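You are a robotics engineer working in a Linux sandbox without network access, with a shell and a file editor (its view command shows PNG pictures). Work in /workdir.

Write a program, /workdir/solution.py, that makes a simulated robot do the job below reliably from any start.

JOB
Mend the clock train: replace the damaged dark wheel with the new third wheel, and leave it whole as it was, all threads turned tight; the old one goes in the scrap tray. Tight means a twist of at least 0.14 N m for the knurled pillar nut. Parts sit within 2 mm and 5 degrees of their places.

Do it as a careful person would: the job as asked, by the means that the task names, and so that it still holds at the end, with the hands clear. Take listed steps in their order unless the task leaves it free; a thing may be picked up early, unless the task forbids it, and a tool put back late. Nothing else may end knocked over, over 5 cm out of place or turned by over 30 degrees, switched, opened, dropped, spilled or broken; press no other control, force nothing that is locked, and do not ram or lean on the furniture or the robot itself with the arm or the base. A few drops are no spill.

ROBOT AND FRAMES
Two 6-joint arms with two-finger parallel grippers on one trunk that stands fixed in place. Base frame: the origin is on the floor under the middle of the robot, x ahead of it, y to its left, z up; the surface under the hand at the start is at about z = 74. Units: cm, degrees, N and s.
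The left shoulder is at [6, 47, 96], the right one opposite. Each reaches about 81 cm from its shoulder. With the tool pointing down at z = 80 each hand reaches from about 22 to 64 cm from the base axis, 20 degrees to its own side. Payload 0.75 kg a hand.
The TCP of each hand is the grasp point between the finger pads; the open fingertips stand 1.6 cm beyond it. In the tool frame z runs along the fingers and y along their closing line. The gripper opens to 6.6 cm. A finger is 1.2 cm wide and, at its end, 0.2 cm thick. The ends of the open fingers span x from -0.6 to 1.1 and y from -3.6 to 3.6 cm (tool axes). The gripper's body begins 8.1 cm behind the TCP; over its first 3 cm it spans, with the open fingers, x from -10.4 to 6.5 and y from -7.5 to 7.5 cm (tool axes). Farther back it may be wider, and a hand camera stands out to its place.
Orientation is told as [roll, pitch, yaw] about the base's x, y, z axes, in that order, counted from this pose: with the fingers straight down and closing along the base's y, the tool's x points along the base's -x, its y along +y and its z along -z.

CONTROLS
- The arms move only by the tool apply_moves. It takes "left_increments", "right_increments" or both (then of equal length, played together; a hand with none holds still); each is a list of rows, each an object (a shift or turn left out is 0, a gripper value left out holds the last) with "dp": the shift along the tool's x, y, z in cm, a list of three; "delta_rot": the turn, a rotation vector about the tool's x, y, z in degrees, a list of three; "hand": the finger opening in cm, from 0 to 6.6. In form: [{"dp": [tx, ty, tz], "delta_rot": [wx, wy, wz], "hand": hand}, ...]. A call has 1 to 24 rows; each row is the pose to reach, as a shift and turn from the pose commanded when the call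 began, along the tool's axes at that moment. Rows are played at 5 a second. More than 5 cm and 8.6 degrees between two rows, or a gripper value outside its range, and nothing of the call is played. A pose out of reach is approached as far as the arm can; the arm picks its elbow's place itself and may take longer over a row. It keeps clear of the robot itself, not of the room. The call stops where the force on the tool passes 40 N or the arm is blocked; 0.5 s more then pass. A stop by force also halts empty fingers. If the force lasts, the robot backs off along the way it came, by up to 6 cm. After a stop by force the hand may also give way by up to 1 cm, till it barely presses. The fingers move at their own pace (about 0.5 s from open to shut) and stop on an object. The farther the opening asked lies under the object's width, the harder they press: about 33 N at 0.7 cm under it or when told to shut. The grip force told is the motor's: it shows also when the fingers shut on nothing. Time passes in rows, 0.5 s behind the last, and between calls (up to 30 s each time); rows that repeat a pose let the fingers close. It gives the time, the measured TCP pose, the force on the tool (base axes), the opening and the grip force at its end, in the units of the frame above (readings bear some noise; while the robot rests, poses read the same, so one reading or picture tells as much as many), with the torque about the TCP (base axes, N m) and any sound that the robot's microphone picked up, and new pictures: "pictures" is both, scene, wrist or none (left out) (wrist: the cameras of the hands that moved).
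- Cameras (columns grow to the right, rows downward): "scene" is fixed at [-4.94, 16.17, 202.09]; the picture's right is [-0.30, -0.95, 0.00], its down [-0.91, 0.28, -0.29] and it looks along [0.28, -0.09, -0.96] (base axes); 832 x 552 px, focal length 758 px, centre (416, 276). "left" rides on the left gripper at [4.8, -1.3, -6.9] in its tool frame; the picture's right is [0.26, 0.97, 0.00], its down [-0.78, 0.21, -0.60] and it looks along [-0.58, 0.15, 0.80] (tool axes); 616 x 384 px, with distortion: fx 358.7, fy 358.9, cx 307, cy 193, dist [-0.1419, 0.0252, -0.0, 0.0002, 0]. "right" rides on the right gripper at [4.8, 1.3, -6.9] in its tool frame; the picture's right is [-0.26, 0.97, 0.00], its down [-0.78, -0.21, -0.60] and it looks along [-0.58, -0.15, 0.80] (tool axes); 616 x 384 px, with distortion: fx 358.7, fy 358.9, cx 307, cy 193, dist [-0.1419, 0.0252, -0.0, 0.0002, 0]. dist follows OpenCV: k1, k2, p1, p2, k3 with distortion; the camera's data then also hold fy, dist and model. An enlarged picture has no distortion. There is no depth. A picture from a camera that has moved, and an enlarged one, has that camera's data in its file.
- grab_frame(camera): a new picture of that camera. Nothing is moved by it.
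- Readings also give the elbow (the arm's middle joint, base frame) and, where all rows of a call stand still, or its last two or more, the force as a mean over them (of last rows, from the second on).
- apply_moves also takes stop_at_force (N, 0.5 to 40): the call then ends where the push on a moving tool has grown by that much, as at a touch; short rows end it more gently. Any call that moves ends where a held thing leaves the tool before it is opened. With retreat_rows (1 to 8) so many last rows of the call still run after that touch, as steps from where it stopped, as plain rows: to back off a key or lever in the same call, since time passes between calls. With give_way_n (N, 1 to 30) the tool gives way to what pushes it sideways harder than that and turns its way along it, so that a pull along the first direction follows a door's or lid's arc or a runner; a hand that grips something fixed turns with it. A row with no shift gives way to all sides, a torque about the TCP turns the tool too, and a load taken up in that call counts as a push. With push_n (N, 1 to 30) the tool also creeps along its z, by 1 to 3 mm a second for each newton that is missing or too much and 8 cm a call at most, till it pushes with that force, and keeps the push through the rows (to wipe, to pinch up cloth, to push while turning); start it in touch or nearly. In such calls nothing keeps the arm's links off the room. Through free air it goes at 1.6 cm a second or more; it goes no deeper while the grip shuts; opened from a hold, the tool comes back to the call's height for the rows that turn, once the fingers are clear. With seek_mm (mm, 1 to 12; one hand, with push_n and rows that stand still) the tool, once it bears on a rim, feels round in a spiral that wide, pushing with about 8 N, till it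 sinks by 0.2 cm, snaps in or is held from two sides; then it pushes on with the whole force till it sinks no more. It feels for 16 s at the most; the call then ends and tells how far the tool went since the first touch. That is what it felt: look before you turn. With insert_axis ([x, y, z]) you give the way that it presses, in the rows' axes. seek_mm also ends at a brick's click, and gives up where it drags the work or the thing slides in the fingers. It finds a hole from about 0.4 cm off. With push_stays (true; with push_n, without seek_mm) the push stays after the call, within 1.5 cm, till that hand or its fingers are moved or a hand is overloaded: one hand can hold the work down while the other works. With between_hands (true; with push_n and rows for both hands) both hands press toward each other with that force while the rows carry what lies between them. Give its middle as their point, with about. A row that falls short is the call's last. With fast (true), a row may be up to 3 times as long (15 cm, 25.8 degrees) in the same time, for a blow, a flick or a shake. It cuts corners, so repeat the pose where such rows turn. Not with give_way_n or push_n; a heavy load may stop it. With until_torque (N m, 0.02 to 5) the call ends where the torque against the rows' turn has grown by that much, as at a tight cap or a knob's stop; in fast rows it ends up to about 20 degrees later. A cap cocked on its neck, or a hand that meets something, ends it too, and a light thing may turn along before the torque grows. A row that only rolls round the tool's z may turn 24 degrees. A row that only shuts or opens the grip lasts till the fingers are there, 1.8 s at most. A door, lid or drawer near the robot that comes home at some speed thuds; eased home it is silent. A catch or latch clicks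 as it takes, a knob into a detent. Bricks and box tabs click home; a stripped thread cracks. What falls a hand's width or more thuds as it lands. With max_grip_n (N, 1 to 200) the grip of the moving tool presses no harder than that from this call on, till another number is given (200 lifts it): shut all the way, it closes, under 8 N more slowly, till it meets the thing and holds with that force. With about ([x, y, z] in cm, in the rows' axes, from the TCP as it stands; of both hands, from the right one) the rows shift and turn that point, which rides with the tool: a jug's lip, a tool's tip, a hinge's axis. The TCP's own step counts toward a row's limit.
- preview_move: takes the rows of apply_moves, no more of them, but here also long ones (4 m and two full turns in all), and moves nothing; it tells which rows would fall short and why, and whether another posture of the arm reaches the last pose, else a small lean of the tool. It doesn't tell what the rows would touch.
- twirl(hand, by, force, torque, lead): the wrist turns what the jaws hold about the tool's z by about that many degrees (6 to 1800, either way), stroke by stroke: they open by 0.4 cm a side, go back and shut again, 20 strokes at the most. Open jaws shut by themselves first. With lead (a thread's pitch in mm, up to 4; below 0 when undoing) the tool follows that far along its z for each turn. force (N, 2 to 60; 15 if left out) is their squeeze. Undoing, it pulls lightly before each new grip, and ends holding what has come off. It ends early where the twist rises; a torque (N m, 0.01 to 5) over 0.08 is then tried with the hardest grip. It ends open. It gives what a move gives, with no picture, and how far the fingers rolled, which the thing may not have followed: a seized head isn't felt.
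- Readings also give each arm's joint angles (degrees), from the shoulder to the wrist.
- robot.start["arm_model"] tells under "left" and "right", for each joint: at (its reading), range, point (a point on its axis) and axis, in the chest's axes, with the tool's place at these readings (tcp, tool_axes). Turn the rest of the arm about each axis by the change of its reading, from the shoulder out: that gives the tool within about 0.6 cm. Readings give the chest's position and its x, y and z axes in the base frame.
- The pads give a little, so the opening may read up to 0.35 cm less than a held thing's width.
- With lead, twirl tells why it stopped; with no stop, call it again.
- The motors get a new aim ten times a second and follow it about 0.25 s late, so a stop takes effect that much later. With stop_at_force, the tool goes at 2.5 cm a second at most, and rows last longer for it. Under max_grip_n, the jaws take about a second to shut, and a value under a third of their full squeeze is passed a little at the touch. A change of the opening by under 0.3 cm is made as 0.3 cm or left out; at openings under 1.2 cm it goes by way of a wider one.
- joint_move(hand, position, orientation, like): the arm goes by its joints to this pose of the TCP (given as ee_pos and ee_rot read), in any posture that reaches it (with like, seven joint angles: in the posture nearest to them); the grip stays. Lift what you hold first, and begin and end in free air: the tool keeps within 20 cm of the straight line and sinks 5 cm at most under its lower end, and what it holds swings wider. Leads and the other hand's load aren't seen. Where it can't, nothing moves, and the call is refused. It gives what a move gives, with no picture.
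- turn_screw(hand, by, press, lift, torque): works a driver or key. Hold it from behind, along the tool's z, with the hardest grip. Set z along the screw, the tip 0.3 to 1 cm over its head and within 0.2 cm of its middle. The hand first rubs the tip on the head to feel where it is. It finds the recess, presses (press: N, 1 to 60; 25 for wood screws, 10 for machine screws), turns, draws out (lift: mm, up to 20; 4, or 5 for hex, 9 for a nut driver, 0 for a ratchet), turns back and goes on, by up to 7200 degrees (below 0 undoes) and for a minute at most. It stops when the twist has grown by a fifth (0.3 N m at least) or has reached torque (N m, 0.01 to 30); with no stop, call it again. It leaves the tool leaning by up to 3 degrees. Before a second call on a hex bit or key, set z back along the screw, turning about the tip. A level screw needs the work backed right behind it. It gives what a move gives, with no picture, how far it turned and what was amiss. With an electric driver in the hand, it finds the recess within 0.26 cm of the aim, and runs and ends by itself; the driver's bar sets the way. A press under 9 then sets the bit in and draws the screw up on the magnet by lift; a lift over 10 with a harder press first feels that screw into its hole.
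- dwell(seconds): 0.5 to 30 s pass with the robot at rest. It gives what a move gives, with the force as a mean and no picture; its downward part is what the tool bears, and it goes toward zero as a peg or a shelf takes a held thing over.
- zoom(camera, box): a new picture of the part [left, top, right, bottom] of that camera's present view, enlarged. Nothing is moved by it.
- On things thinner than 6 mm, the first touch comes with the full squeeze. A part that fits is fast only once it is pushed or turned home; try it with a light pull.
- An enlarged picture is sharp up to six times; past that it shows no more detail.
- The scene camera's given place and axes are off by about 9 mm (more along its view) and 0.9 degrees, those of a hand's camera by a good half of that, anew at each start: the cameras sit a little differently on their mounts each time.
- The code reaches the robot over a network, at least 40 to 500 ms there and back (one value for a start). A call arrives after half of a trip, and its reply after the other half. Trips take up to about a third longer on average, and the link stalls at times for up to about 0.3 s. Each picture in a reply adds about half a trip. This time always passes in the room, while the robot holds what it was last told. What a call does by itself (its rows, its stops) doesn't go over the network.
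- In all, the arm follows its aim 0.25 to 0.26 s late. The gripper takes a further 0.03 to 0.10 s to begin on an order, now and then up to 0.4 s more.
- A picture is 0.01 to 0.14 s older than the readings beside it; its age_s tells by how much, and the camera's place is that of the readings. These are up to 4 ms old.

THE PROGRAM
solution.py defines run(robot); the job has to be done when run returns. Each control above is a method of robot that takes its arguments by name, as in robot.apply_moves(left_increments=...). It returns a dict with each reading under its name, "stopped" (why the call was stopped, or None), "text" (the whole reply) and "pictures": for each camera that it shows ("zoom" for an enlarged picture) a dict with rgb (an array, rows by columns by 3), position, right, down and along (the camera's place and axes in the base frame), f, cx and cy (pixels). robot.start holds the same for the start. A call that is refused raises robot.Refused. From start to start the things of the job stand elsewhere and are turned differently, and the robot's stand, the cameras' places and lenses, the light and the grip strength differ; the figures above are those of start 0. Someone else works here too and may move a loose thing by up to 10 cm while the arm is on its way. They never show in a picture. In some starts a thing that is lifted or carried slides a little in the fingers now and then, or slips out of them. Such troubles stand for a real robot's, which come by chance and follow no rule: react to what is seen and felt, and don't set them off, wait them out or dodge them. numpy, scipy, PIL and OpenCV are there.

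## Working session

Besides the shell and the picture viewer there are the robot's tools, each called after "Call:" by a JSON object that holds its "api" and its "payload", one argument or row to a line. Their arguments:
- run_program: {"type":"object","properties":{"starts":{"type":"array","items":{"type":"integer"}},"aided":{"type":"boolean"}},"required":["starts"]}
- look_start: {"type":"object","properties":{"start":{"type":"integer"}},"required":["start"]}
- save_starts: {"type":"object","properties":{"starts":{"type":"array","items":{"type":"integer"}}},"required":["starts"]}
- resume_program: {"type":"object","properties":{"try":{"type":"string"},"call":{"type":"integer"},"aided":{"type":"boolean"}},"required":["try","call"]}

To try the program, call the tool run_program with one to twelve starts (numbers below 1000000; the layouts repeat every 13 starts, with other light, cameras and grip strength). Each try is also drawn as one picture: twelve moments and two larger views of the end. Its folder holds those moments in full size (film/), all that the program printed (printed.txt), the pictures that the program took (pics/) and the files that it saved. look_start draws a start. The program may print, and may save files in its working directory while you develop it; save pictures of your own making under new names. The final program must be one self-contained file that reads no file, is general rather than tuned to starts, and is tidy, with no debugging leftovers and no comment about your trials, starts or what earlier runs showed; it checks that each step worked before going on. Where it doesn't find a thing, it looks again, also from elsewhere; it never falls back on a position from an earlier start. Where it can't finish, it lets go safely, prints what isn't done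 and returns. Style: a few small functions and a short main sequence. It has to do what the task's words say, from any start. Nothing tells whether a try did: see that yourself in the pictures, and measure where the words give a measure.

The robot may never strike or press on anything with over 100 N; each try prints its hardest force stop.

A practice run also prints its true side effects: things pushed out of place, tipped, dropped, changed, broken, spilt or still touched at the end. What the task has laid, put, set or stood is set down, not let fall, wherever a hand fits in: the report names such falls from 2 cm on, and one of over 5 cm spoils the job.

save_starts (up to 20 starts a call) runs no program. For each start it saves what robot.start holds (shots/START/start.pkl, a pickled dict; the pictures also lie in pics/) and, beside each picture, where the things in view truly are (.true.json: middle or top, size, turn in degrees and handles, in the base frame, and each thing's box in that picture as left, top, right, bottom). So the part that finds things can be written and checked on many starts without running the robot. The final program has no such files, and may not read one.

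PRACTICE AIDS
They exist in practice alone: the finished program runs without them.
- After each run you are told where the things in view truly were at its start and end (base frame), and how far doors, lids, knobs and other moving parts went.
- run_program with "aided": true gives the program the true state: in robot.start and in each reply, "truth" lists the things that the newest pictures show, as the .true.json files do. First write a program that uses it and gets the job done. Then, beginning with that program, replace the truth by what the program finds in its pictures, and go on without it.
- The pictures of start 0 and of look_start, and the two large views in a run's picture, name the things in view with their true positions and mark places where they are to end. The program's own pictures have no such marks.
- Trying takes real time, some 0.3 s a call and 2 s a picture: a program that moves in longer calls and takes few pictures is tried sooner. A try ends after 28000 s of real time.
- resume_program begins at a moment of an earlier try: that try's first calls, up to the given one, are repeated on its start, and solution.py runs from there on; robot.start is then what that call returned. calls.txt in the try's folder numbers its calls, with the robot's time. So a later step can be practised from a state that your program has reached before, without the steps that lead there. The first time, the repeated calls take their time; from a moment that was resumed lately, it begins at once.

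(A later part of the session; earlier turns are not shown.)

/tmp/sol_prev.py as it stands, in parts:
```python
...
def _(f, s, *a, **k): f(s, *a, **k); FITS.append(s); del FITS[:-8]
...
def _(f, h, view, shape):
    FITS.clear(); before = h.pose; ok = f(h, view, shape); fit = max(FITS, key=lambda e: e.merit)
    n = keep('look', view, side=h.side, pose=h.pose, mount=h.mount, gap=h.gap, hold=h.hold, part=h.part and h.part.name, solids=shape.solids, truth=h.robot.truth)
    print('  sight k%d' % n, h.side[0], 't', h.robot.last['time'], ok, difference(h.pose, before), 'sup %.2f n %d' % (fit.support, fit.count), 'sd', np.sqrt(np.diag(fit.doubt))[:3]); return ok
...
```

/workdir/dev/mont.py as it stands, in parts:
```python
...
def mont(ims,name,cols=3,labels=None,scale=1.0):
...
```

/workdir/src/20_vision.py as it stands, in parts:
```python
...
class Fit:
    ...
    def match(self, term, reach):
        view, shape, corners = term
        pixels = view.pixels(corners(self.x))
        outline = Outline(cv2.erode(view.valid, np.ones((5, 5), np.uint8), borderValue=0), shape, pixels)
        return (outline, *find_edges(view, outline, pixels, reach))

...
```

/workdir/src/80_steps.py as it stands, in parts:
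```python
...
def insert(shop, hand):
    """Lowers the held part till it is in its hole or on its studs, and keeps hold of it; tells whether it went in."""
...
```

Call:
{"api": "run_program", "payload": {
  "starts": [236,237,238,239,240,241,242,243,244,245,246,247]
}}

```text
start 236: the program ran to its end; ended at 945 s after 529 calls; force stops 0; side effects: none; picture: runs/074_start236/film.png
truly, at the start (base frame, cm): spring barrel middle [54.2, -7.3, 78.9], turned -135.0 degrees; centre wheel middle [51.6, -9.9, 78.9], turned -135.0 degrees; third wheel middle [50.6, 18.2, 75.7], turned 56.0 degrees; escape wheel middle [47.3, -14.2, 78.9], turned -135.0 degrees; train bridge middle [51.3, -10.3, 81.8], turned -135.0 degrees; knurled pillar nut middle [57.4, -4.1, 82.7], turned -135.0 degrees; knurled pillar nut middle [45.1, -16.4, 82.7], turned -135.0 degrees; damaged dark wheel middle [49.3, -12.2, 78.9], turned -135.0 degrees; scrap top [34.6, -22.6, 74.4], turned -135.0 degrees; scrap tray middle [34.6, -22.6, 75.2], turned -135.0 degrees; wheel block middle [55.7, 10.5, 75.0], turned -129.0 degrees
truly, at the end (base frame, cm): spring barrel middle [54.2, -7.3, 78.9], turned -135.0 degrees; centre wheel middle [51.6, -9.9, 78.9], turned -135.0 degrees; third wheel middle [49.3, -12.2, 78.9], turned -27.0 degrees; escape wheel middle [47.3, -14.2, 78.9], turned 169.0 degrees; train bridge middle [51.2, -10.3, 81.8], turned -135.0 degrees; knurled pillar nut middle [57.4, -4.1, 82.7], turned -95.0 degrees; knurled pillar nut middle [45.1, -16.4, 82.7], turned -127.0 degrees; damaged dark wheel middle [34.6, -22.8, 76.1], turned -90.0 degrees; scrap top [34.6, -22.6, 74.4], turned -135.0 degrees; scrap tray middle [34.6,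 -22.6, 75.2], turned -135.0 degrees; leaflet middle [72.5, -24.0, 87.3], turned -151.0 degrees
Trying again: a place is out of the right arm's reach.

start 237: the program ran to its end; ended at 1284 s after 631 calls; force stops 0; side effects: none; picture: runs/074_start237/film.png
truly, at the start (base frame, cm): spring barrel middle [54.2, -7.3, 78.9], turned -135.0 degrees; centre wheel middle [51.6, -9.9, 78.9], turned -135.0 degrees; third wheel middle [49.4, 7.2, 75.7], turned -51.0 degrees; escape wheel middle [47.3, -14.2, 78.9], turned -135.0 degrees; train bridge middle [51.3, -10.3, 81.8], turned -135.0 degrees; knurled pillar nut middle [57.4, -4.1, 82.7], turned -135.0 degrees; knurled pillar nut middle [45.1, -16.4, 82.7], turned -135.0 degrees; damaged dark wheel middle [49.3, -12.2, 78.9], turned -135.0 degrees; scrap top [34.6, -22.6, 74.4], turned -135.0 degrees; scrap tray middle [34.6, -22.6, 75.2], turned -135.0 degrees; wheel block middle [62.9, 4.9, 75.0], turned -135.0 degrees; leaflet middle [69.8, -27.8, 87.3], turned -116.0 degrees
truly, at the end (base frame, cm): spring barrel middle [54.2, -7.3, 78.9], turned -135.0 degrees; centre wheel middle [51.6, -9.9, 78.9], turned -135.0 degrees; third wheel middle [49.3, -12.2, 78.9], turned -1.0 degrees; escape wheel middle [47.3, -14.2, 78.9], turned -87.0 degrees; train bridge middle [51.3, -10.3, 81.8], turned -135.0 degrees; knurled pillar nut middle [57.4, -4.1, 82.7], turned 62.0 degrees; knurled pillar nut middle [45.1, -16.4, 82.7], turned -101.0 degrees; damaged dark wheel middle [37.7, -25.3, 76.2], turned -10.0 degrees; scrap top [34.7, -22.6, 74.4], turned -135.0 degrees; leaflet middle [69.8, -27.8, 87.3], turned -116.0 degrees; scrap tray middle [34.7, -22.6, 75.2],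 turned -135.0 degrees
Trying again: the first pillar nut slipped out of the fingers.
Trying again: the first pillar nut slipped out of the fingers.
Trying again: the first pillar nut could not be picked up.
Trying again: a place is out of the left arm's reach.

start 238: the program ran to its end; ended at 788 s after 408 calls; force stops 0; side effects: none; picture: runs/074_start238/film.png
truly, at the start (base frame, cm): spring barrel middle [38.5, 8.2, 78.9], turned -90.0 degrees; centre wheel middle [38.5, 4.5, 78.9], turned -90.0 degrees; third wheel middle [28.4, 9.8, 75.7], turned 100.0 degrees; escape wheel middle [38.5, -1.6, 78.9], turned -90.0 degrees; train bridge middle [38.5, 4.0, 81.8], turned -90.0 degrees; knurled pillar nut middle [38.5, 12.7, 82.7], turned -90.0 degrees; knurled pillar nut middle [38.5, -4.7, 82.7], turned -90.0 degrees; damaged dark wheel middle [38.5, 1.2, 78.9], turned -90.0 degrees; scrap top [42.8, -13.3, 74.4], turned -91.0 degrees; scrap tray middle [42.8, -13.3, 75.2], turned -91.0 degrees; wheel block middle [36.0, 23.0, 75.0], turned -90.0 degrees; sweep hand middle [25.5, 43.5, 76.1], turned -90.0 degrees
truly, at the end (base frame, cm): spring barrel middle [38.5, 8.2, 78.9], turned -90.0 degrees; centre wheel middle [38.5, 4.5, 78.9], turned -90.0 degrees; third wheel middle [38.5, 1.2, 78.9], turned 30.0 degrees; escape wheel middle [38.5, -1.6, 78.9], turned -71.0 degrees; train bridge middle [38.5, 4.0, 81.8], turned -90.0 degrees; knurled pillar nut middle [38.5, 12.7, 82.7], turned 116.0 degrees; knurled pillar nut middle [38.5, -4.7, 82.7], turned -26.0 degrees; damaged dark wheel middle [42.8, -13.4, 76.1], turned -146.0 degrees; scrap top [42.8, -13.3, 74.4], turned -91.0 degrees; glazed clock bezel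 middle [42.0, 54.5, 74.7], turned -90.0 degrees; long clock hand middle [25.9, 49.0, 76.0], turned -90.0 degrees; hour stud middle [27.9, 59.8, 76.1], turned -90.0 degrees; sweep hand middle [25.5, 43.5, 76.1], turned -90.0 degrees; short clock hand middle [25.0, 54.5, 76.0], turned -90.0 degrees; hands board middle [25.7, 53.0, 75.0], turned -90.0 degrees; hour stud middle [23.5, 59.8, 76.1], turned -90.0 degrees
Trying again: the first pillar nut slipped out of the fingers.

start 239: the program ran to its end; ended at 1118 s after 582 calls; force stops 0; side effects: none; picture: runs/074_start239/film.png
truly, at the start (base frame, cm): spring barrel middle [38.5, -1.8, 78.9], turned -90.0 degrees; centre wheel middle [38.5, -5.5, 78.9], turned -90.0 degrees; third wheel middle [33.7, 23.4, 75.7], turned 78.0 degrees; escape wheel middle [38.5, -11.6, 78.9], turned -90.0 degrees; train bridge middle [38.5, -6.0, 81.8], turned -90.0 degrees; knurled pillar nut middle [38.5, 2.7, 82.7], turned -90.0 degrees; knurled pillar nut middle [38.5, -14.7, 82.7], turned -90.0 degrees; damaged dark wheel middle [38.5, -8.8, 78.9], turned -90.0 degrees; scrap top [35.5, -26.5, 74.4], turned -90.0 degrees; wheel block middle [36.0, 13.0, 75.0], turned -90.0 degrees; scrap tray middle [35.5, -26.5, 75.2], turned -90.0 degrees; leaflet middle [65.5, -8.2, 87.3], turned -99.0 degrees; sweep hand middle [25.5, 33.5, 76.1], turned -90.0 degrees; long clock hand middle [25.9, 39.0, 76.0], turned -90.0 degrees
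truly, at the end (base frame, cm): spring barrel middle [38.5, -1.8, 78.9], turned -90.0 degrees; centre wheel middle [38.5, -5.5, 78.9], turned -90.0 degrees; third wheel middle [38.5, -8.8, 78.9], turned 4.0 degrees; escape wheel middle [38.5, -11.6, 78.9], turned -106.0 degrees; train bridge middle [38.5, -6.0, 81.8], turned -90.0 degrees; knurled pillar nut middle [38.5, 2.7, 82.7], turned -85.0 degrees; knurled pillar nut middle [38.5, -14.7, 82.7], turned -91.0 degrees; damaged dark wheel middle [35.5, -26.1, 76.1], turned -123.0 degrees; scrap top [35.5, -26.5, 74.4], turned -90.0 degrees; glazed clock bezel middle [42.0, 44.5, 74.7], turned -90.0 degrees; hour stud middle [27.9, 49.8, 76.1], turned -90.0 degrees; hour stud middle [23.5, 49.8, 76.1], turned -90.0 degrees; short clock hand middle [25.0, 44.5, 76.0], turned -90.0 degrees; wooden clock case middle [42.9, 63.5, 75.1], turned -90.0 degrees; long clock hand middle [25.9, 39.0, 76.0], turned -90.0 degrees; hands board middle [25.7, 43.0, 75.0], turned -90.0 degrees

start 240: the program ran to its end; ended at 1005 s after 580 calls; force stops 0; side effects: none; picture: runs/074_start240/film.png
truly, at the start (base frame, cm): spring barrel middle [38.5, 8.2, 78.9], turned -90.0 degrees; centre wheel middle [38.5, 4.5, 78.9], turned -90.0 degrees; third wheel middle [47.5, 6.8, 75.7], turned -34.0 degrees; escape wheel middle [38.5, -1.6, 78.9], turned -90.0 degrees; train bridge middle [38.5, 4.0, 81.8], turned -90.0 degrees; knurled pillar nut middle [38.5, 12.7, 82.7], turned -90.0 degrees; knurled pillar nut middle [38.5, -4.7, 82.7], turned -90.0 degrees; damaged dark wheel middle [38.5, 1.3, 78.9], turned -90.0 degrees; scrap top [35.5, -16.5, 74.4], turned -90.0 degrees; scrap tray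 middle [35.5, -16.5, 75.2], turned -90.0 degrees; wheel block middle [36.0, 23.0, 75.0], turned -90.0 degrees; sweep hand middle [25.5, 43.5, 76.1], turned -90.0 degrees; leaflet middle [67.4, 8.0, 87.3], turned -86.0 degrees; long clock hand middle [25.8, 49.0, 76.0], turned -90.0 degrees
truly, at the end (base frame, cm): spring barrel middle [38.5, 8.2, 78.9], turned -90.0 degrees; centre wheel middle [38.5, 4.5, 78.9], turned -90.0 degrees; third wheel middle [38.5, 1.2, 78.9], turned 48.0 degrees; escape wheel middle [38.5, -1.6, 78.9], turned 43.0 degrees; train bridge middle [38.5, 4.0, 81.8], turned -90.0 degrees; knurled pillar nut middle [38.5, 12.7, 82.7], turned -40.0 degrees; knurled pillar nut middle [38.5, -4.7, 82.7], turned -25.0 degrees; damaged dark wheel middle [35.4, -16.4, 76.1], turned -131.0 degrees; scrap top [35.5, -16.5, 74.4], turned -90.0 degrees; glazed clock bezel middle [42.0, 54.5, 74.7], turned -90.0 degrees; long clock hand middle [25.8, 49.0, 76.0], turned -90.0 degrees; hour stud middle [27.9, 59.8, 76.1], turned -90.0 degrees; sweep hand middle [25.5, 43.5, 76.1], turned -90.0 degrees; short clock hand middle [24.9, 54.5, 76.0], turned -90.0 degrees; hands board middle [25.7, 53.0, 75.0], turned -90.0 degrees; hour stud middle [23.5, 59.8, 76.1], turned -90.0 degrees

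start 241: the program ran to its end; ended at 959 s after 494 calls; force stops 0; side effects: none; picture: runs/074_start241/film.png
truly, at the start (base frame, cm): spring barrel middle [50.7, -10.8, 78.9], turned -135.0 degrees; centre wheel middle [48.1, -13.5, 78.9], turned -135.0 degrees; third wheel middle [42.4, -2.4, 75.7], turned -130.0 degrees; escape wheel middle [43.8, -17.8, 78.9], turned -135.0 degrees; train bridge middle [47.7, -13.8, 81.8], turned -135.0 degrees; knurled pillar nut middle [53.9, -7.6, 82.7], turned -135.0 degrees; knurled pillar nut middle [41.6, -19.9, 82.7], turned -135.0 degrees; damaged dark wheel middle [45.8, -15.8, 78.9], turned -135.0 degrees; scrap top [36.9, -27.3, 74.4], turned 47.0 degrees; scrap tray middle [36.9, -27.3, 75.2], turned 47.0 degrees; wheel block middle [59.4, 1.4, 75.0], turned -135.0 degrees; leaflet middle [73.2, -25.6, 87.3], turned -136.0 degrees
truly, at the end (base frame, cm): spring barrel middle [50.7, -10.8, 78.9], turned -135.0 degrees; centre wheel middle [48.0, -13.5, 78.9], turned -135.0 degrees; third wheel middle [45.8, -15.8, 78.9], turned -46.0 degrees; escape wheel middle [43.8, -17.7, 78.9], turned 153.0 degrees; train bridge middle [47.7, -13.8, 81.8], turned -135.0 degrees; knurled pillar nut middle [53.9, -7.6, 82.7], turned -142.0 degrees; knurled pillar nut middle [41.6, -19.9, 82.7], turned -84.0 degrees; damaged dark wheel middle [37.2, -27.2, 76.1], turned 122.0 degrees; scrap top [36.9, -27.3, 74.4], turned 47.0 degrees; scrap tray middle [36.9, -27.3, 75.2], turned 47.0 degrees; leaflet middle [73.2, -25.6, 87.3], turned -136.0 degrees
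Trying again: the train bridge slipped out of the fingers.

start 242: the program ran to its end; ended at 1010 s after 438 calls; force stops 0; side effects: none; picture: runs/074_start242/film.png
truly, at the start (base frame, cm): spring barrel middle [50.7, -10.8, 78.9], turned -135.0 degrees; centre wheel middle [48.1, -13.5, 78.9], turned -135.0 degrees; third wheel middle [32.9, -16.9, 75.7], turned -64.0 degrees; escape wheel middle [43.8, -17.8, 78.9], turned -135.0 degrees; train bridge middle [47.7, -13.8, 81.8], turned -135.0 degrees; knurled pillar nut middle [53.9, -7.6, 82.7], turned -135.0 degrees; knurled pillar nut middle [41.6, -19.9, 82.7], turned -135.0 degrees; damaged dark wheel middle [45.8, -15.8, 78.9], turned -135.0 degrees; scrap top [31.1, -26.2, 74.4], turned -135.0 degrees; scrap tray middle [31.1, -26.2, 75.2], turned -135.0 degrees; light switch rocker middle [58.9, -66.0, 119.3], turned to 7.0 degrees (shut -7.0, open 7.0); leaflet middle [59.1, -30.3, 87.3], turned -133.0 degrees; wheel block middle [59.4, 1.4, 75.0], turned -135.0 degrees
truly, at the end (base frame, cm): spring barrel middle [50.7, -10.8, 78.9], turned -135.0 degrees; centre wheel middle [48.1, -13.5, 78.9], turned -135.0 degrees; third wheel middle [45.8, -15.7, 78.9], turned 113.0 degrees; escape wheel middle [43.8, -17.7, 78.9], turned -137.0 degrees; train bridge middle [47.7, -13.8, 81.8], turned -135.0 degrees; knurled pillar nut middle [53.9, -7.6, 82.7], turned -144.0 degrees; knurled pillar nut middle [41.6, -19.9, 82.7], turned 160.0 degrees; damaged dark wheel middle [30.9, -26.4, 76.2], turned -91.0 degrees; scrap top [31.0, -26.2, 74.4], turned -135.0 degrees; light switch rocker middle [58.9, -66.0, 119.3], turned to 7.0 degrees (shut -7.0, open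 7.0); leaflet middle [59.1, -30.3, 87.3], turned -133.0 degrees; scrap tray middle [31.0, -26.2, 75.2], turned -135.0 degrees; sweep hand middle [66.5, 23.3, 76.1], turned -135.0 degrees
truly, parts that move: light switch rocker turns from -7 (shut) to 7 (open) degrees: 7 at the start, 7 to 7 on the way, 7 at the end

start 243: the program ran to its end; ended at 949 s after 463 calls; force stops 0; side effects: none; picture: runs/074_start243/film.png
truly, at the start (base frame, cm): spring barrel middle [50.7, -10.8, 78.9], turned -135.0 degrees; centre wheel middle [48.1, -13.5, 78.9], turned -135.0 degrees; third wheel middle [38.3, -9.0, 75.7], turned -97.0 degrees; escape wheel middle [43.8, -17.8, 78.9], turned -135.0 degrees; train bridge middle [47.7, -13.8, 81.8], turned -135.0 degrees; knurled pillar nut middle [53.9, -7.6, 82.7], turned -135.0 degrees; knurled pillar nut middle [41.6, -19.9, 82.7], turned -135.0 degrees; damaged dark wheel middle [45.8, -15.8, 78.9], turned -135.0 degrees; scrap top [36.3, -27.9, 74.4], turned 133.0 degrees; scrap tray middle [36.3, -27.9, 75.2], turned 133.0 degrees; wheel block middle [59.4, 1.4, 75.0], turned -135.0 degrees
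truly, at the end (base frame, cm): spring barrel middle [50.7, -10.8, 78.9], turned -135.0 degrees; centre wheel middle [48.1, -13.5, 78.9], turned -135.0 degrees; third wheel middle [45.8, -15.8, 78.9], turned 17.0 degrees; escape wheel middle [43.8, -17.8, 78.9], turned -166.0 degrees; train bridge middle [47.7, -13.8, 81.8], turned -135.0 degrees; knurled pillar nut middle [53.9, -7.6, 82.7], turned -95.0 degrees; knurled pillar nut middle [41.6, -19.9, 82.7], turned -84.0 degrees; damaged dark wheel middle [40.5, -27.8, 76.1], turned 50.0 degrees; scrap top [36.3, -27.9, 74.4], turned 133.0 degrees; scrap tray middle [36.3, -27.9, 75.2], turned 133.0 degrees

start 244: the program ran to its end; ended at 1035 s after 542 calls; force stops 0; side effects: none; picture: runs/074_start244/film.png
truly, at the start (base frame, cm): spring barrel middle [54.2, -7.3, 78.9], turned -135.0 degrees; centre wheel middle [51.6, -9.9, 78.9], turned -135.0 degrees; third wheel middle [51.5, 0.7, 75.8], turned 143.0 degrees; escape wheel middle [47.3, -14.2, 78.9], turned -135.0 degrees; train bridge middle [51.3, -10.3, 81.8], turned -135.0 degrees; knurled pillar nut middle [57.4, -4.1, 82.7], turned -135.0 degrees; knurled pillar nut middle [45.1, -16.4, 82.7], turned -135.0 degrees; damaged dark wheel middle [49.3, -12.2, 78.9], turned -135.0 degrees; scrap top [34.6, -22.6, 74.4], turned -135.0 degrees; scrap tray middle [34.6, -22.6, 75.2], turned -135.0 degrees; wheel block middle [62.9, 4.9, 75.0], turned -135.0 degrees; leaflet middle [70.8, -20.6, 87.3], turned -127.0 degrees
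truly, at the end (base frame, cm): spring barrel middle [54.2, -7.3, 78.9], turned -135.0 degrees; centre wheel middle [51.6, -9.9, 78.9], turned -135.0 degrees; third wheel middle [49.3, -12.2, 78.9], turned 95.0 degrees; escape wheel middle [47.3, -14.2, 78.9], turned 169.0 degrees; train bridge middle [51.3, -10.2, 81.8], turned -135.0 degrees; knurled pillar nut middle [57.4, -4.1, 82.7], turned -91.0 degrees; knurled pillar nut middle [45.1, -16.4, 82.7], turned -77.0 degrees; damaged dark wheel middle [34.8, -22.7, 76.1], turned -90.0 degrees; scrap top [34.6, -22.6, 74.4], turned -135.0 degrees; scrap tray middle [34.6, -22.6, 75.2], turned -135.0 degrees; sweep hand middle [70.0, 26.9, 76.1], turned -135.0 degrees

start 245: the program ran to its end; ended at 861 s after 411 calls; force stops 0; side effects: none; picture: runs/074_start245/film.png
truly, at the start (base frame, cm): spring barrel middle [38.5, 8.2, 78.9], turned -90.0 degrees; centre wheel middle [38.5, 4.5, 78.9], turned -90.0 degrees; third wheel middle [43.9, 7.3, 76.9], turned 176.0 degrees; escape wheel middle [38.5, -1.6, 78.9], turned -90.0 degrees; train bridge middle [38.5, 4.0, 81.8], turned -90.0 degrees; knurled pillar nut middle [38.5, 12.7, 82.7], turned -90.0 degrees; knurled pillar nut middle [38.5, -4.7, 82.7], turned -90.0 degrees; damaged dark wheel middle [38.5, 1.2, 78.9], turned -90.0 degrees; scrap top [35.5, -16.5, 74.4], turned -90.0 degrees; wheel block middle [36.0, 23.0, 75.0], turned -90.0 degrees; leaflet middle [62.0, 15.7, 87.3], turned -85.0 degrees; scrap tray middle [35.5, -16.5, 75.2], turned -90.0 degrees; sweep hand middle [25.5, 43.5, 76.1], turned -90.0 degrees; long clock hand middle [25.9, 49.0, 76.0], turned -90.0 degrees; glazed clock bezel middle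 [42.0, 54.5, 74.7], turned -90.0 degrees; hands board middle [25.7, 53.0, 75.0], turned -90.0 degrees
truly, at the end (base frame, cm): spring barrel middle [38.5, 8.2, 78.9], turned -90.0 degrees; centre wheel middle [38.5, 4.5, 78.9], turned -90.0 degrees; third wheel middle [38.5, 1.2, 78.9], turned -56.0 degrees; escape wheel middle [38.5, -1.6, 78.9], turned -119.0 degrees; train bridge middle [38.5, 4.0, 81.8], turned -90.0 degrees; knurled pillar nut middle [38.5, 12.7, 82.7], turned -90.0 degrees; knurled pillar nut middle [38.5, -4.7, 82.7], turned -43.0 degrees; damaged dark wheel middle [35.5, -16.4, 76.1], turned -116.0 degrees; scrap top [35.5, -16.5, 74.4], turned -90.0 degrees; glazed clock bezel middle [42.0, 54.5, 74.7], turned -90.0 degrees; long clock hand middle [25.9, 49.0, 76.0], turned -90.0 degrees; sweep hand middle [25.5, 43.5, 76.1], turned -90.0 degrees; short clock hand middle [25.0, 54.5, 76.0], turned -90.0 degrees; hands board middle [25.7, 53.0, 75.0], turned -90.0 degrees; wheel block middle [36.0, 23.0, 75.0], turned -90.0 degrees; leaflet middle [66.4, 73.5, 87.3], turned -90.0 degrees

start 246: the program ran to its end; ended at 762 s after 417 calls; force stops 0; side effects: none; picture: runs/074_start246/film.png
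truly, at the start (base frame, cm): spring barrel middle [38.5, 8.2, 78.9], turned -90.0 degrees; centre wheel middle [38.5, 4.5, 78.9], turned -90.0 degrees; third wheel middle [48.9, 17.0, 75.7], turned 48.0 degrees; escape wheel middle [38.5, -1.6, 78.9], turned -90.0 degrees; train bridge middle [38.5, 4.0, 81.8], turned -90.0 degrees; knurled pillar nut middle [38.5, 12.7, 82.7], turned -90.0 degrees; knurled pillar nut middle [38.5, -4.7, 82.7], turned -90.0 degrees; damaged dark wheel middle [38.5, 1.3, 78.9], turned -90.0 degrees; scrap top [35.5, -16.5, 74.4], turned -90.0 degrees; scrap tray middle [35.5, -16.5, 75.2], turned -90.0 degrees; wheel block middle [36.0, 23.0, 75.0], turned -90.0 degrees; leaflet middle [65.9, 5.2, 87.3], turned -97.0 degrees; sweep hand middle [25.5, 43.5, 76.1], turned -90.0 degrees
truly, at the end (base frame, cm): spring barrel middle [38.5, 8.2, 78.9], turned -90.0 degrees; centre wheel middle [38.5, 4.5, 78.9], turned -90.0 degrees; third wheel middle [38.5, 1.2, 78.9], turned 25.0 degrees; escape wheel middle [38.5, -1.6, 78.9], turned -178.0 degrees; train bridge middle [38.5, 4.0, 81.8], turned -90.0 degrees; knurled pillar nut middle [38.5, 12.7, 82.7], turned -86.0 degrees; knurled pillar nut middle [38.5, -4.7, 82.7], turned -10.0 degrees; damaged dark wheel middle [35.2, -16.4, 76.1], turned -116.0 degrees; scrap top [35.5, -16.5, 74.4], turned -90.0 degrees; glazed clock bezel middle [42.0, 54.5, 74.7], turned -90.0 degrees; long clock hand middle [25.8, 49.0, 76.0], turned -90.0 degrees; hour stud middle [27.9, 59.8, 76.1], turned -90.0 degrees; sweep hand middle [25.5, 43.5, 76.1], turned -90.0 degrees; short clock hand middle [24.9, 54.5, 76.0], turned -90.0 degrees; hands board middle [25.7, 53.0, 75.0], turned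 -90.0 degrees; hour stud middle [23.5, 59.8, 76.1], turned -90.0 degrees

start 247: the program ran to its end; ended at 922 s after 419 calls; force stops 0; side effects: none; picture: runs/074_start247/film.png
truly, at the start (base frame, cm): spring barrel middle [38.5, 8.2, 78.9], turned -90.0 degrees; centre wheel middle [38.5, 4.5, 78.9], turned -90.0 degrees; third wheel middle [30.8, 16.9, 75.7], turned 88.0 degrees; escape wheel middle [38.5, -1.6, 78.9], turned -90.0 degrees; train bridge middle [38.5, 4.0, 81.8], turned -90.0 degrees; knurled pillar nut middle [38.5, 12.7, 82.7], turned -90.0 degrees; knurled pillar nut middle [38.5, -4.7, 82.7], turned -90.0 degrees; damaged dark wheel middle [38.5, 1.2, 78.9], turned -90.0 degrees; scrap top [35.5, -16.5, 74.4], turned -90.0 degrees; wheel block middle [36.0, 23.0, 75.0], turned -90.0 degrees; scrap tray middle [35.5, -16.5, 75.2], turned -90.0 degrees; leaflet middle [60.8, 6.8, 87.3], turned -101.0 degrees; sweep hand middle [25.5, 43.5, 76.1], turned -90.0 degrees; long clock hand middle [25.9, 49.0, 76.0], turned -90.0 degrees
truly, at the end (base frame, cm): spring barrel middle [38.5, 8.2, 78.9], turned -90.0 degrees; centre wheel middle [38.5, 4.5, 78.9], turned -90.0 degrees; third wheel middle [38.5, 1.2, 78.9], turned -42.0 degrees; escape wheel middle [38.5, -1.6, 78.9], turned -61.0 degrees; train bridge middle [38.5, 4.0, 81.8], turned -90.0 degrees; knurled pillar nut middle [38.5, 12.7, 82.7], turned -73.0 degrees; knurled pillar nut middle [38.5, -4.7, 82.7], turned -43.0 degrees; damaged dark wheel middle [35.6, -16.8, 76.1], turned -152.0 degrees; scrap top [35.5, -16.5, 74.4], turned -90.0 degrees; glazed clock bezel middle [42.0, 54.5, 74.7], turned -90.0 degrees; long clock hand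 middle [25.9, 49.0, 76.0], turned -90.0 degrees; hour stud middle [27.9, 59.8, 76.1], turned -90.0 degrees; sweep hand middle [25.5, 43.5, 76.1], turned -90.0 degrees; short clock hand middle [25.0, 54.5, 76.0], turned -90.0 degrees; hands board middle [25.7, 53.0, 75.0], turned -90.0 degrees; wheel block middle [36.0, 23.0, 75.0], turned -90.0 degrees
```

```bash
cd /workdir; cmp solution.py keep/final_074.py && for s in $(seq 236 247); do cmp solution.py runs/074_start$s/solution.py; echo "== $s: $(cat runs/074_start$s/printed.txt | tr '\n' '|')"; done; ls runs/074_start237 runs/074_start237/film; cat dev/mont.py
```

```text
== 236: Trying again: a place is out of the right arm's reach.|
== 237: Trying again: the first pillar nut slipped out of the fingers.|Trying again: the first pillar nut slipped out of the fingers.|Trying again: the first pillar nut could not be picked up.|Trying again: a place is out of the left arm's reach.|
== 238: Trying again: the first pillar nut slipped out of the fingers.|
== 239: 
== 240: 
== 241: Trying again: the train bridge slipped out of the fingers.|
== 242: 
== 243: 
== 244: 
== 245: 
== 246: 
== 247: 
runs/074_start237:
calls.txt
film
film.png
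pics
printed.txt
solution.py

runs/074_start237/film:
00_0s.png
01_35s.png
02_108s.png
03_175s.png
04_278s.png
05_414s.png
06_578s.png
07_707s.png
08_817s.png
09_941s.png
10_1106s.png
11_1284s.png
import numpy as np, cv2
def mont(ims,name,cols=3,labels=None,scale=1.0):
    h=max(i.shape[0] for i in ims); w=max(i.shape[1] for i in ims); rows=-(-len(ims)//cols)
    W=np.zeros((rows*h,cols*w,3),np.uint8)
    for k,i in enumerate(ims):
        if i.ndim==2: i=np.dstack([i]*3)
        i=np.ascontiguousarray(i).copy()
        if labels: cv2.putText(i,str(labels[k]),(3,16),0,.55,(255,0,255),2)
        W[(k//cols)*h:(k//cols)*h+i.shape[0],(k%cols)*w:(k%cols)*w+i.shape[1]]=i
    if scale!=1: W=cv2.resize(W,None,fx=scale,fy=scale,interpolation=cv2.INTER_AREA)
    cv2.imwrite(name,W[...,::-1])
```

View /workdir/runs/074_start237/film.png

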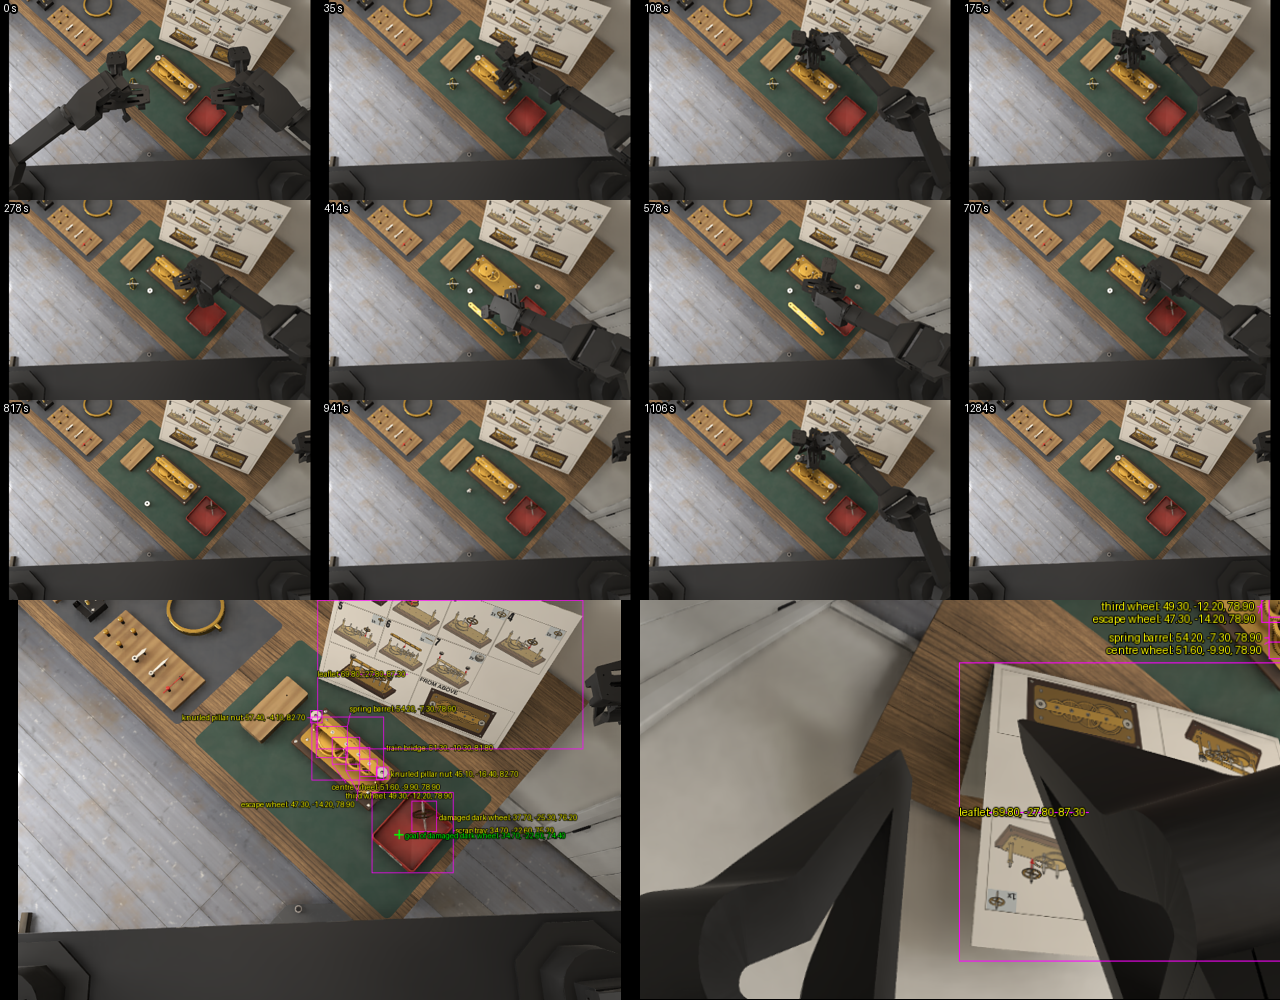

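View /workdir/runs/074_start236/film.png

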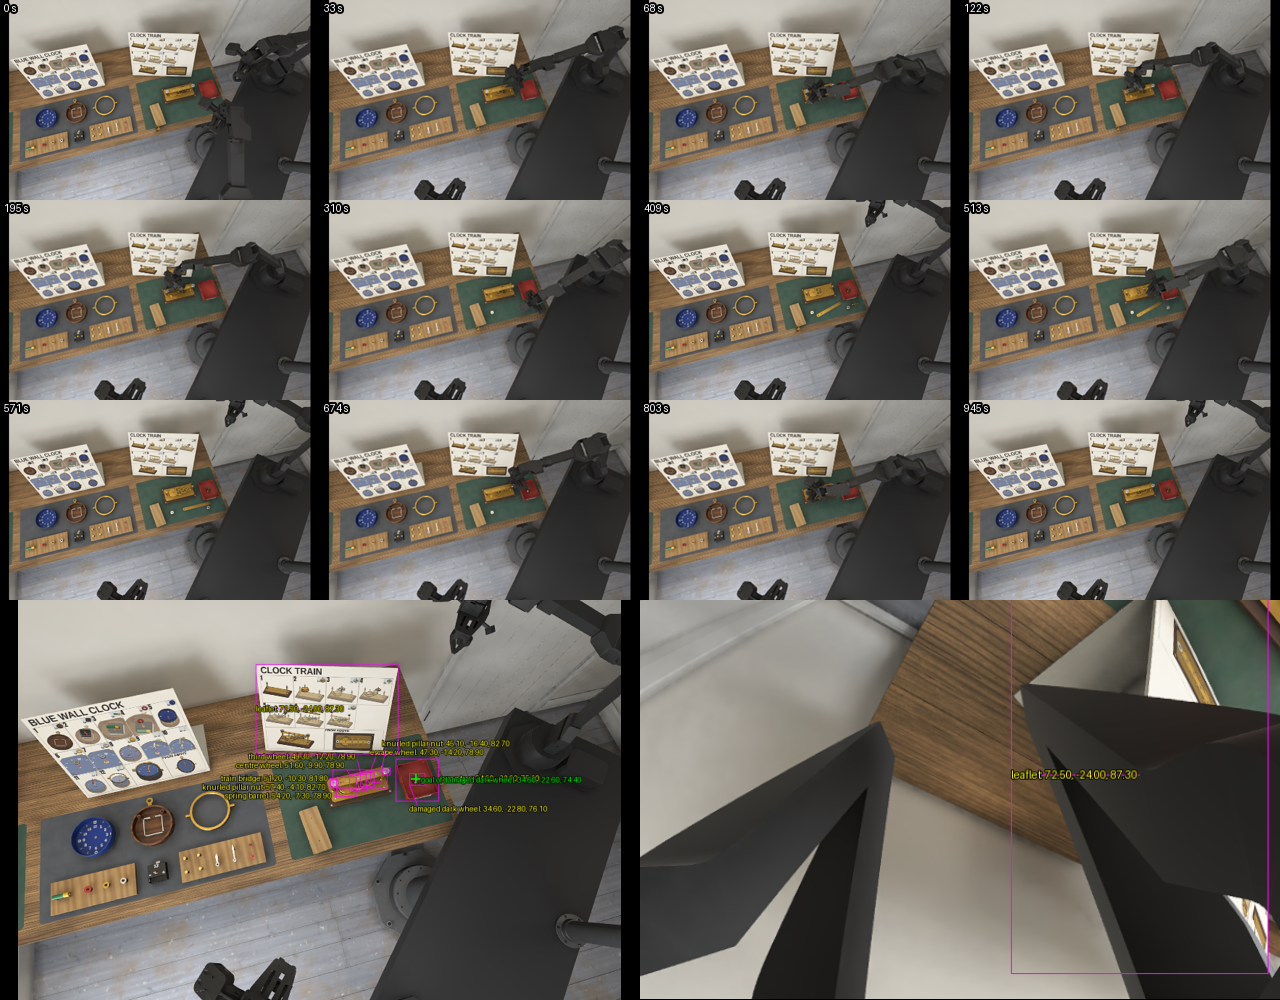

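```bash
cd /workdir && ls runs/074_start237/pics | tail -12; ls runs/074_start237/pics | wc -l; python3 - <<'E'
import glob,json,sys,numpy as np,cv2
sys.path.insert(0,'dev'); from mont import mont
ims=[];lab=[]
for s in range(236,248):
    f=sorted(glob.glob(f'runs/074_start{s}/film/*.png'))[-1]
    im=cv2.imread(f)[...,::-1]
    r,g,b=[im[...,i].astype(float) for i in range(3)]
    m=((r>2.0*g)&(r>2.0*b)&(r>70)).astype(np.uint8)
    n,l,st,c=cv2.connectedComponentsWithStats(cv2.morphologyEx(m,cv2.MORPH_CLOSE,np.ones((7,7),np.uint8)))
    k=1+np.argmax(st[1:,4]); w=max(st[k,2],st[k,3])
    half=int(2.3*w)
    crop=cv2.getRectSubPix(np.ascontiguousarray(im),(2*half,2*half),tuple(c[k]))
    ims.append(cv2.resize(crop,(420,420),interpolation=cv2.INTER_CUBIC)); lab.append(s)
mont(ims,'/tmp/ends074.png',4,lab)
E
```

```text
588_zoom.json
588_zoom.png
590_right.json
590_right.png
596_right.json
596_right.png
598_right.json
598_right.png
600_right.json
600_right.png
603_right.json
603_right.png
238
```

View /tmp/ends074.png

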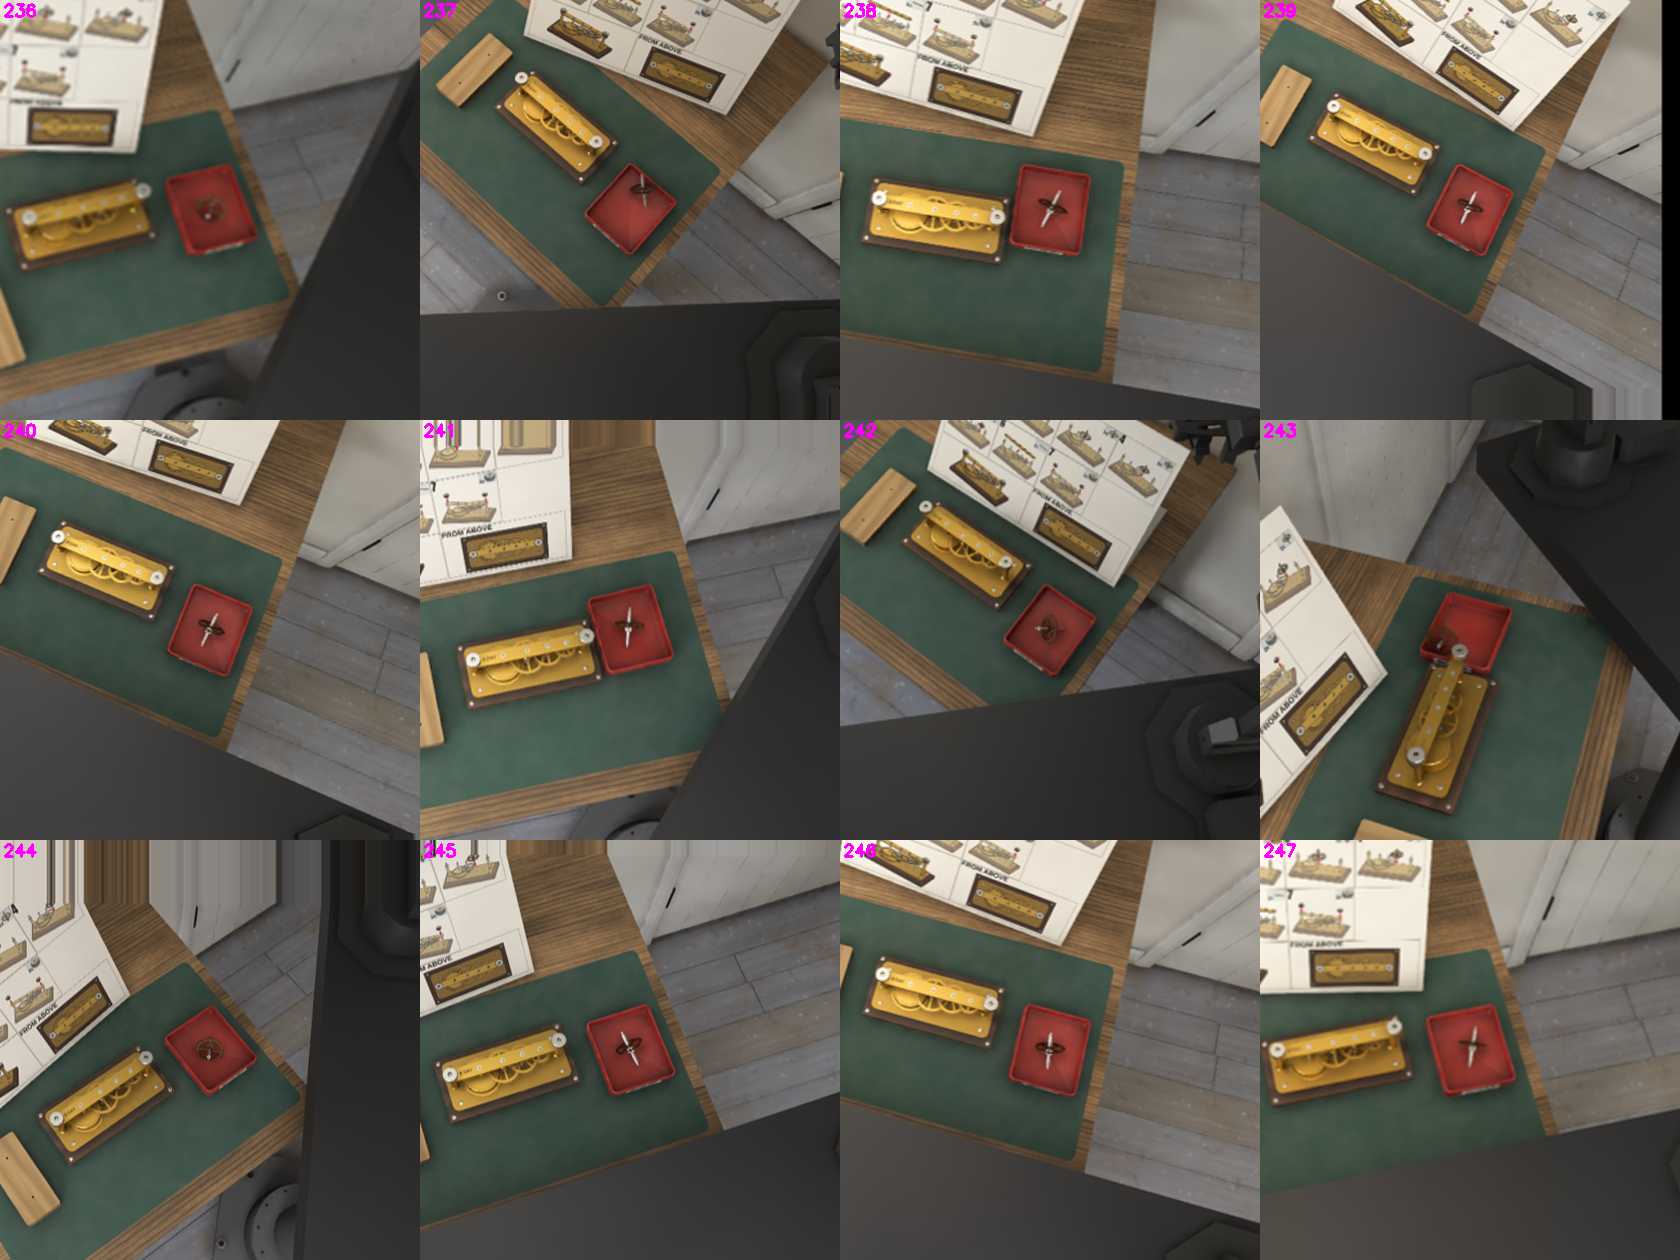

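```bash
cd /workdir && python3 - <<'E'
import glob,sys,re,numpy as np,cv2
sys.path.insert(0,'dev'); from mont import mont
def sheet(s,lo,hi,name,cols=8,kinds=('zoom','left','right')):
    T={int(l.split()[0]):float(l.split()[1]) for l in open(f'runs/074_start{s}/calls.txt') if l[0].isdigit()}
    ims=[];lab=[]
    for f in sorted(glob.glob(f'runs/074_start{s}/pics/*.png')):
        n,k=re.match(r'(\d+)_(\w+)',f.split('/')[-1]).groups(); n=int(n)
        if k in kinds and lo<=T.get(n,0)<=hi:
            ims.append(cv2.resize(cv2.imread(f)[...,::-1],(240,156),interpolation=cv2.INTER_AREA)); lab.append('%d %s %.0fs'%(n,k[0],T[n]))
    mont(ims,name,cols,lab); print(s,len(ims))
sheet(237,760,1100,'/tmp/s237.png',7)
sheet(236,400,640,'/tmp/s236.png',7)
E
```

```text
237 30
236 41
```

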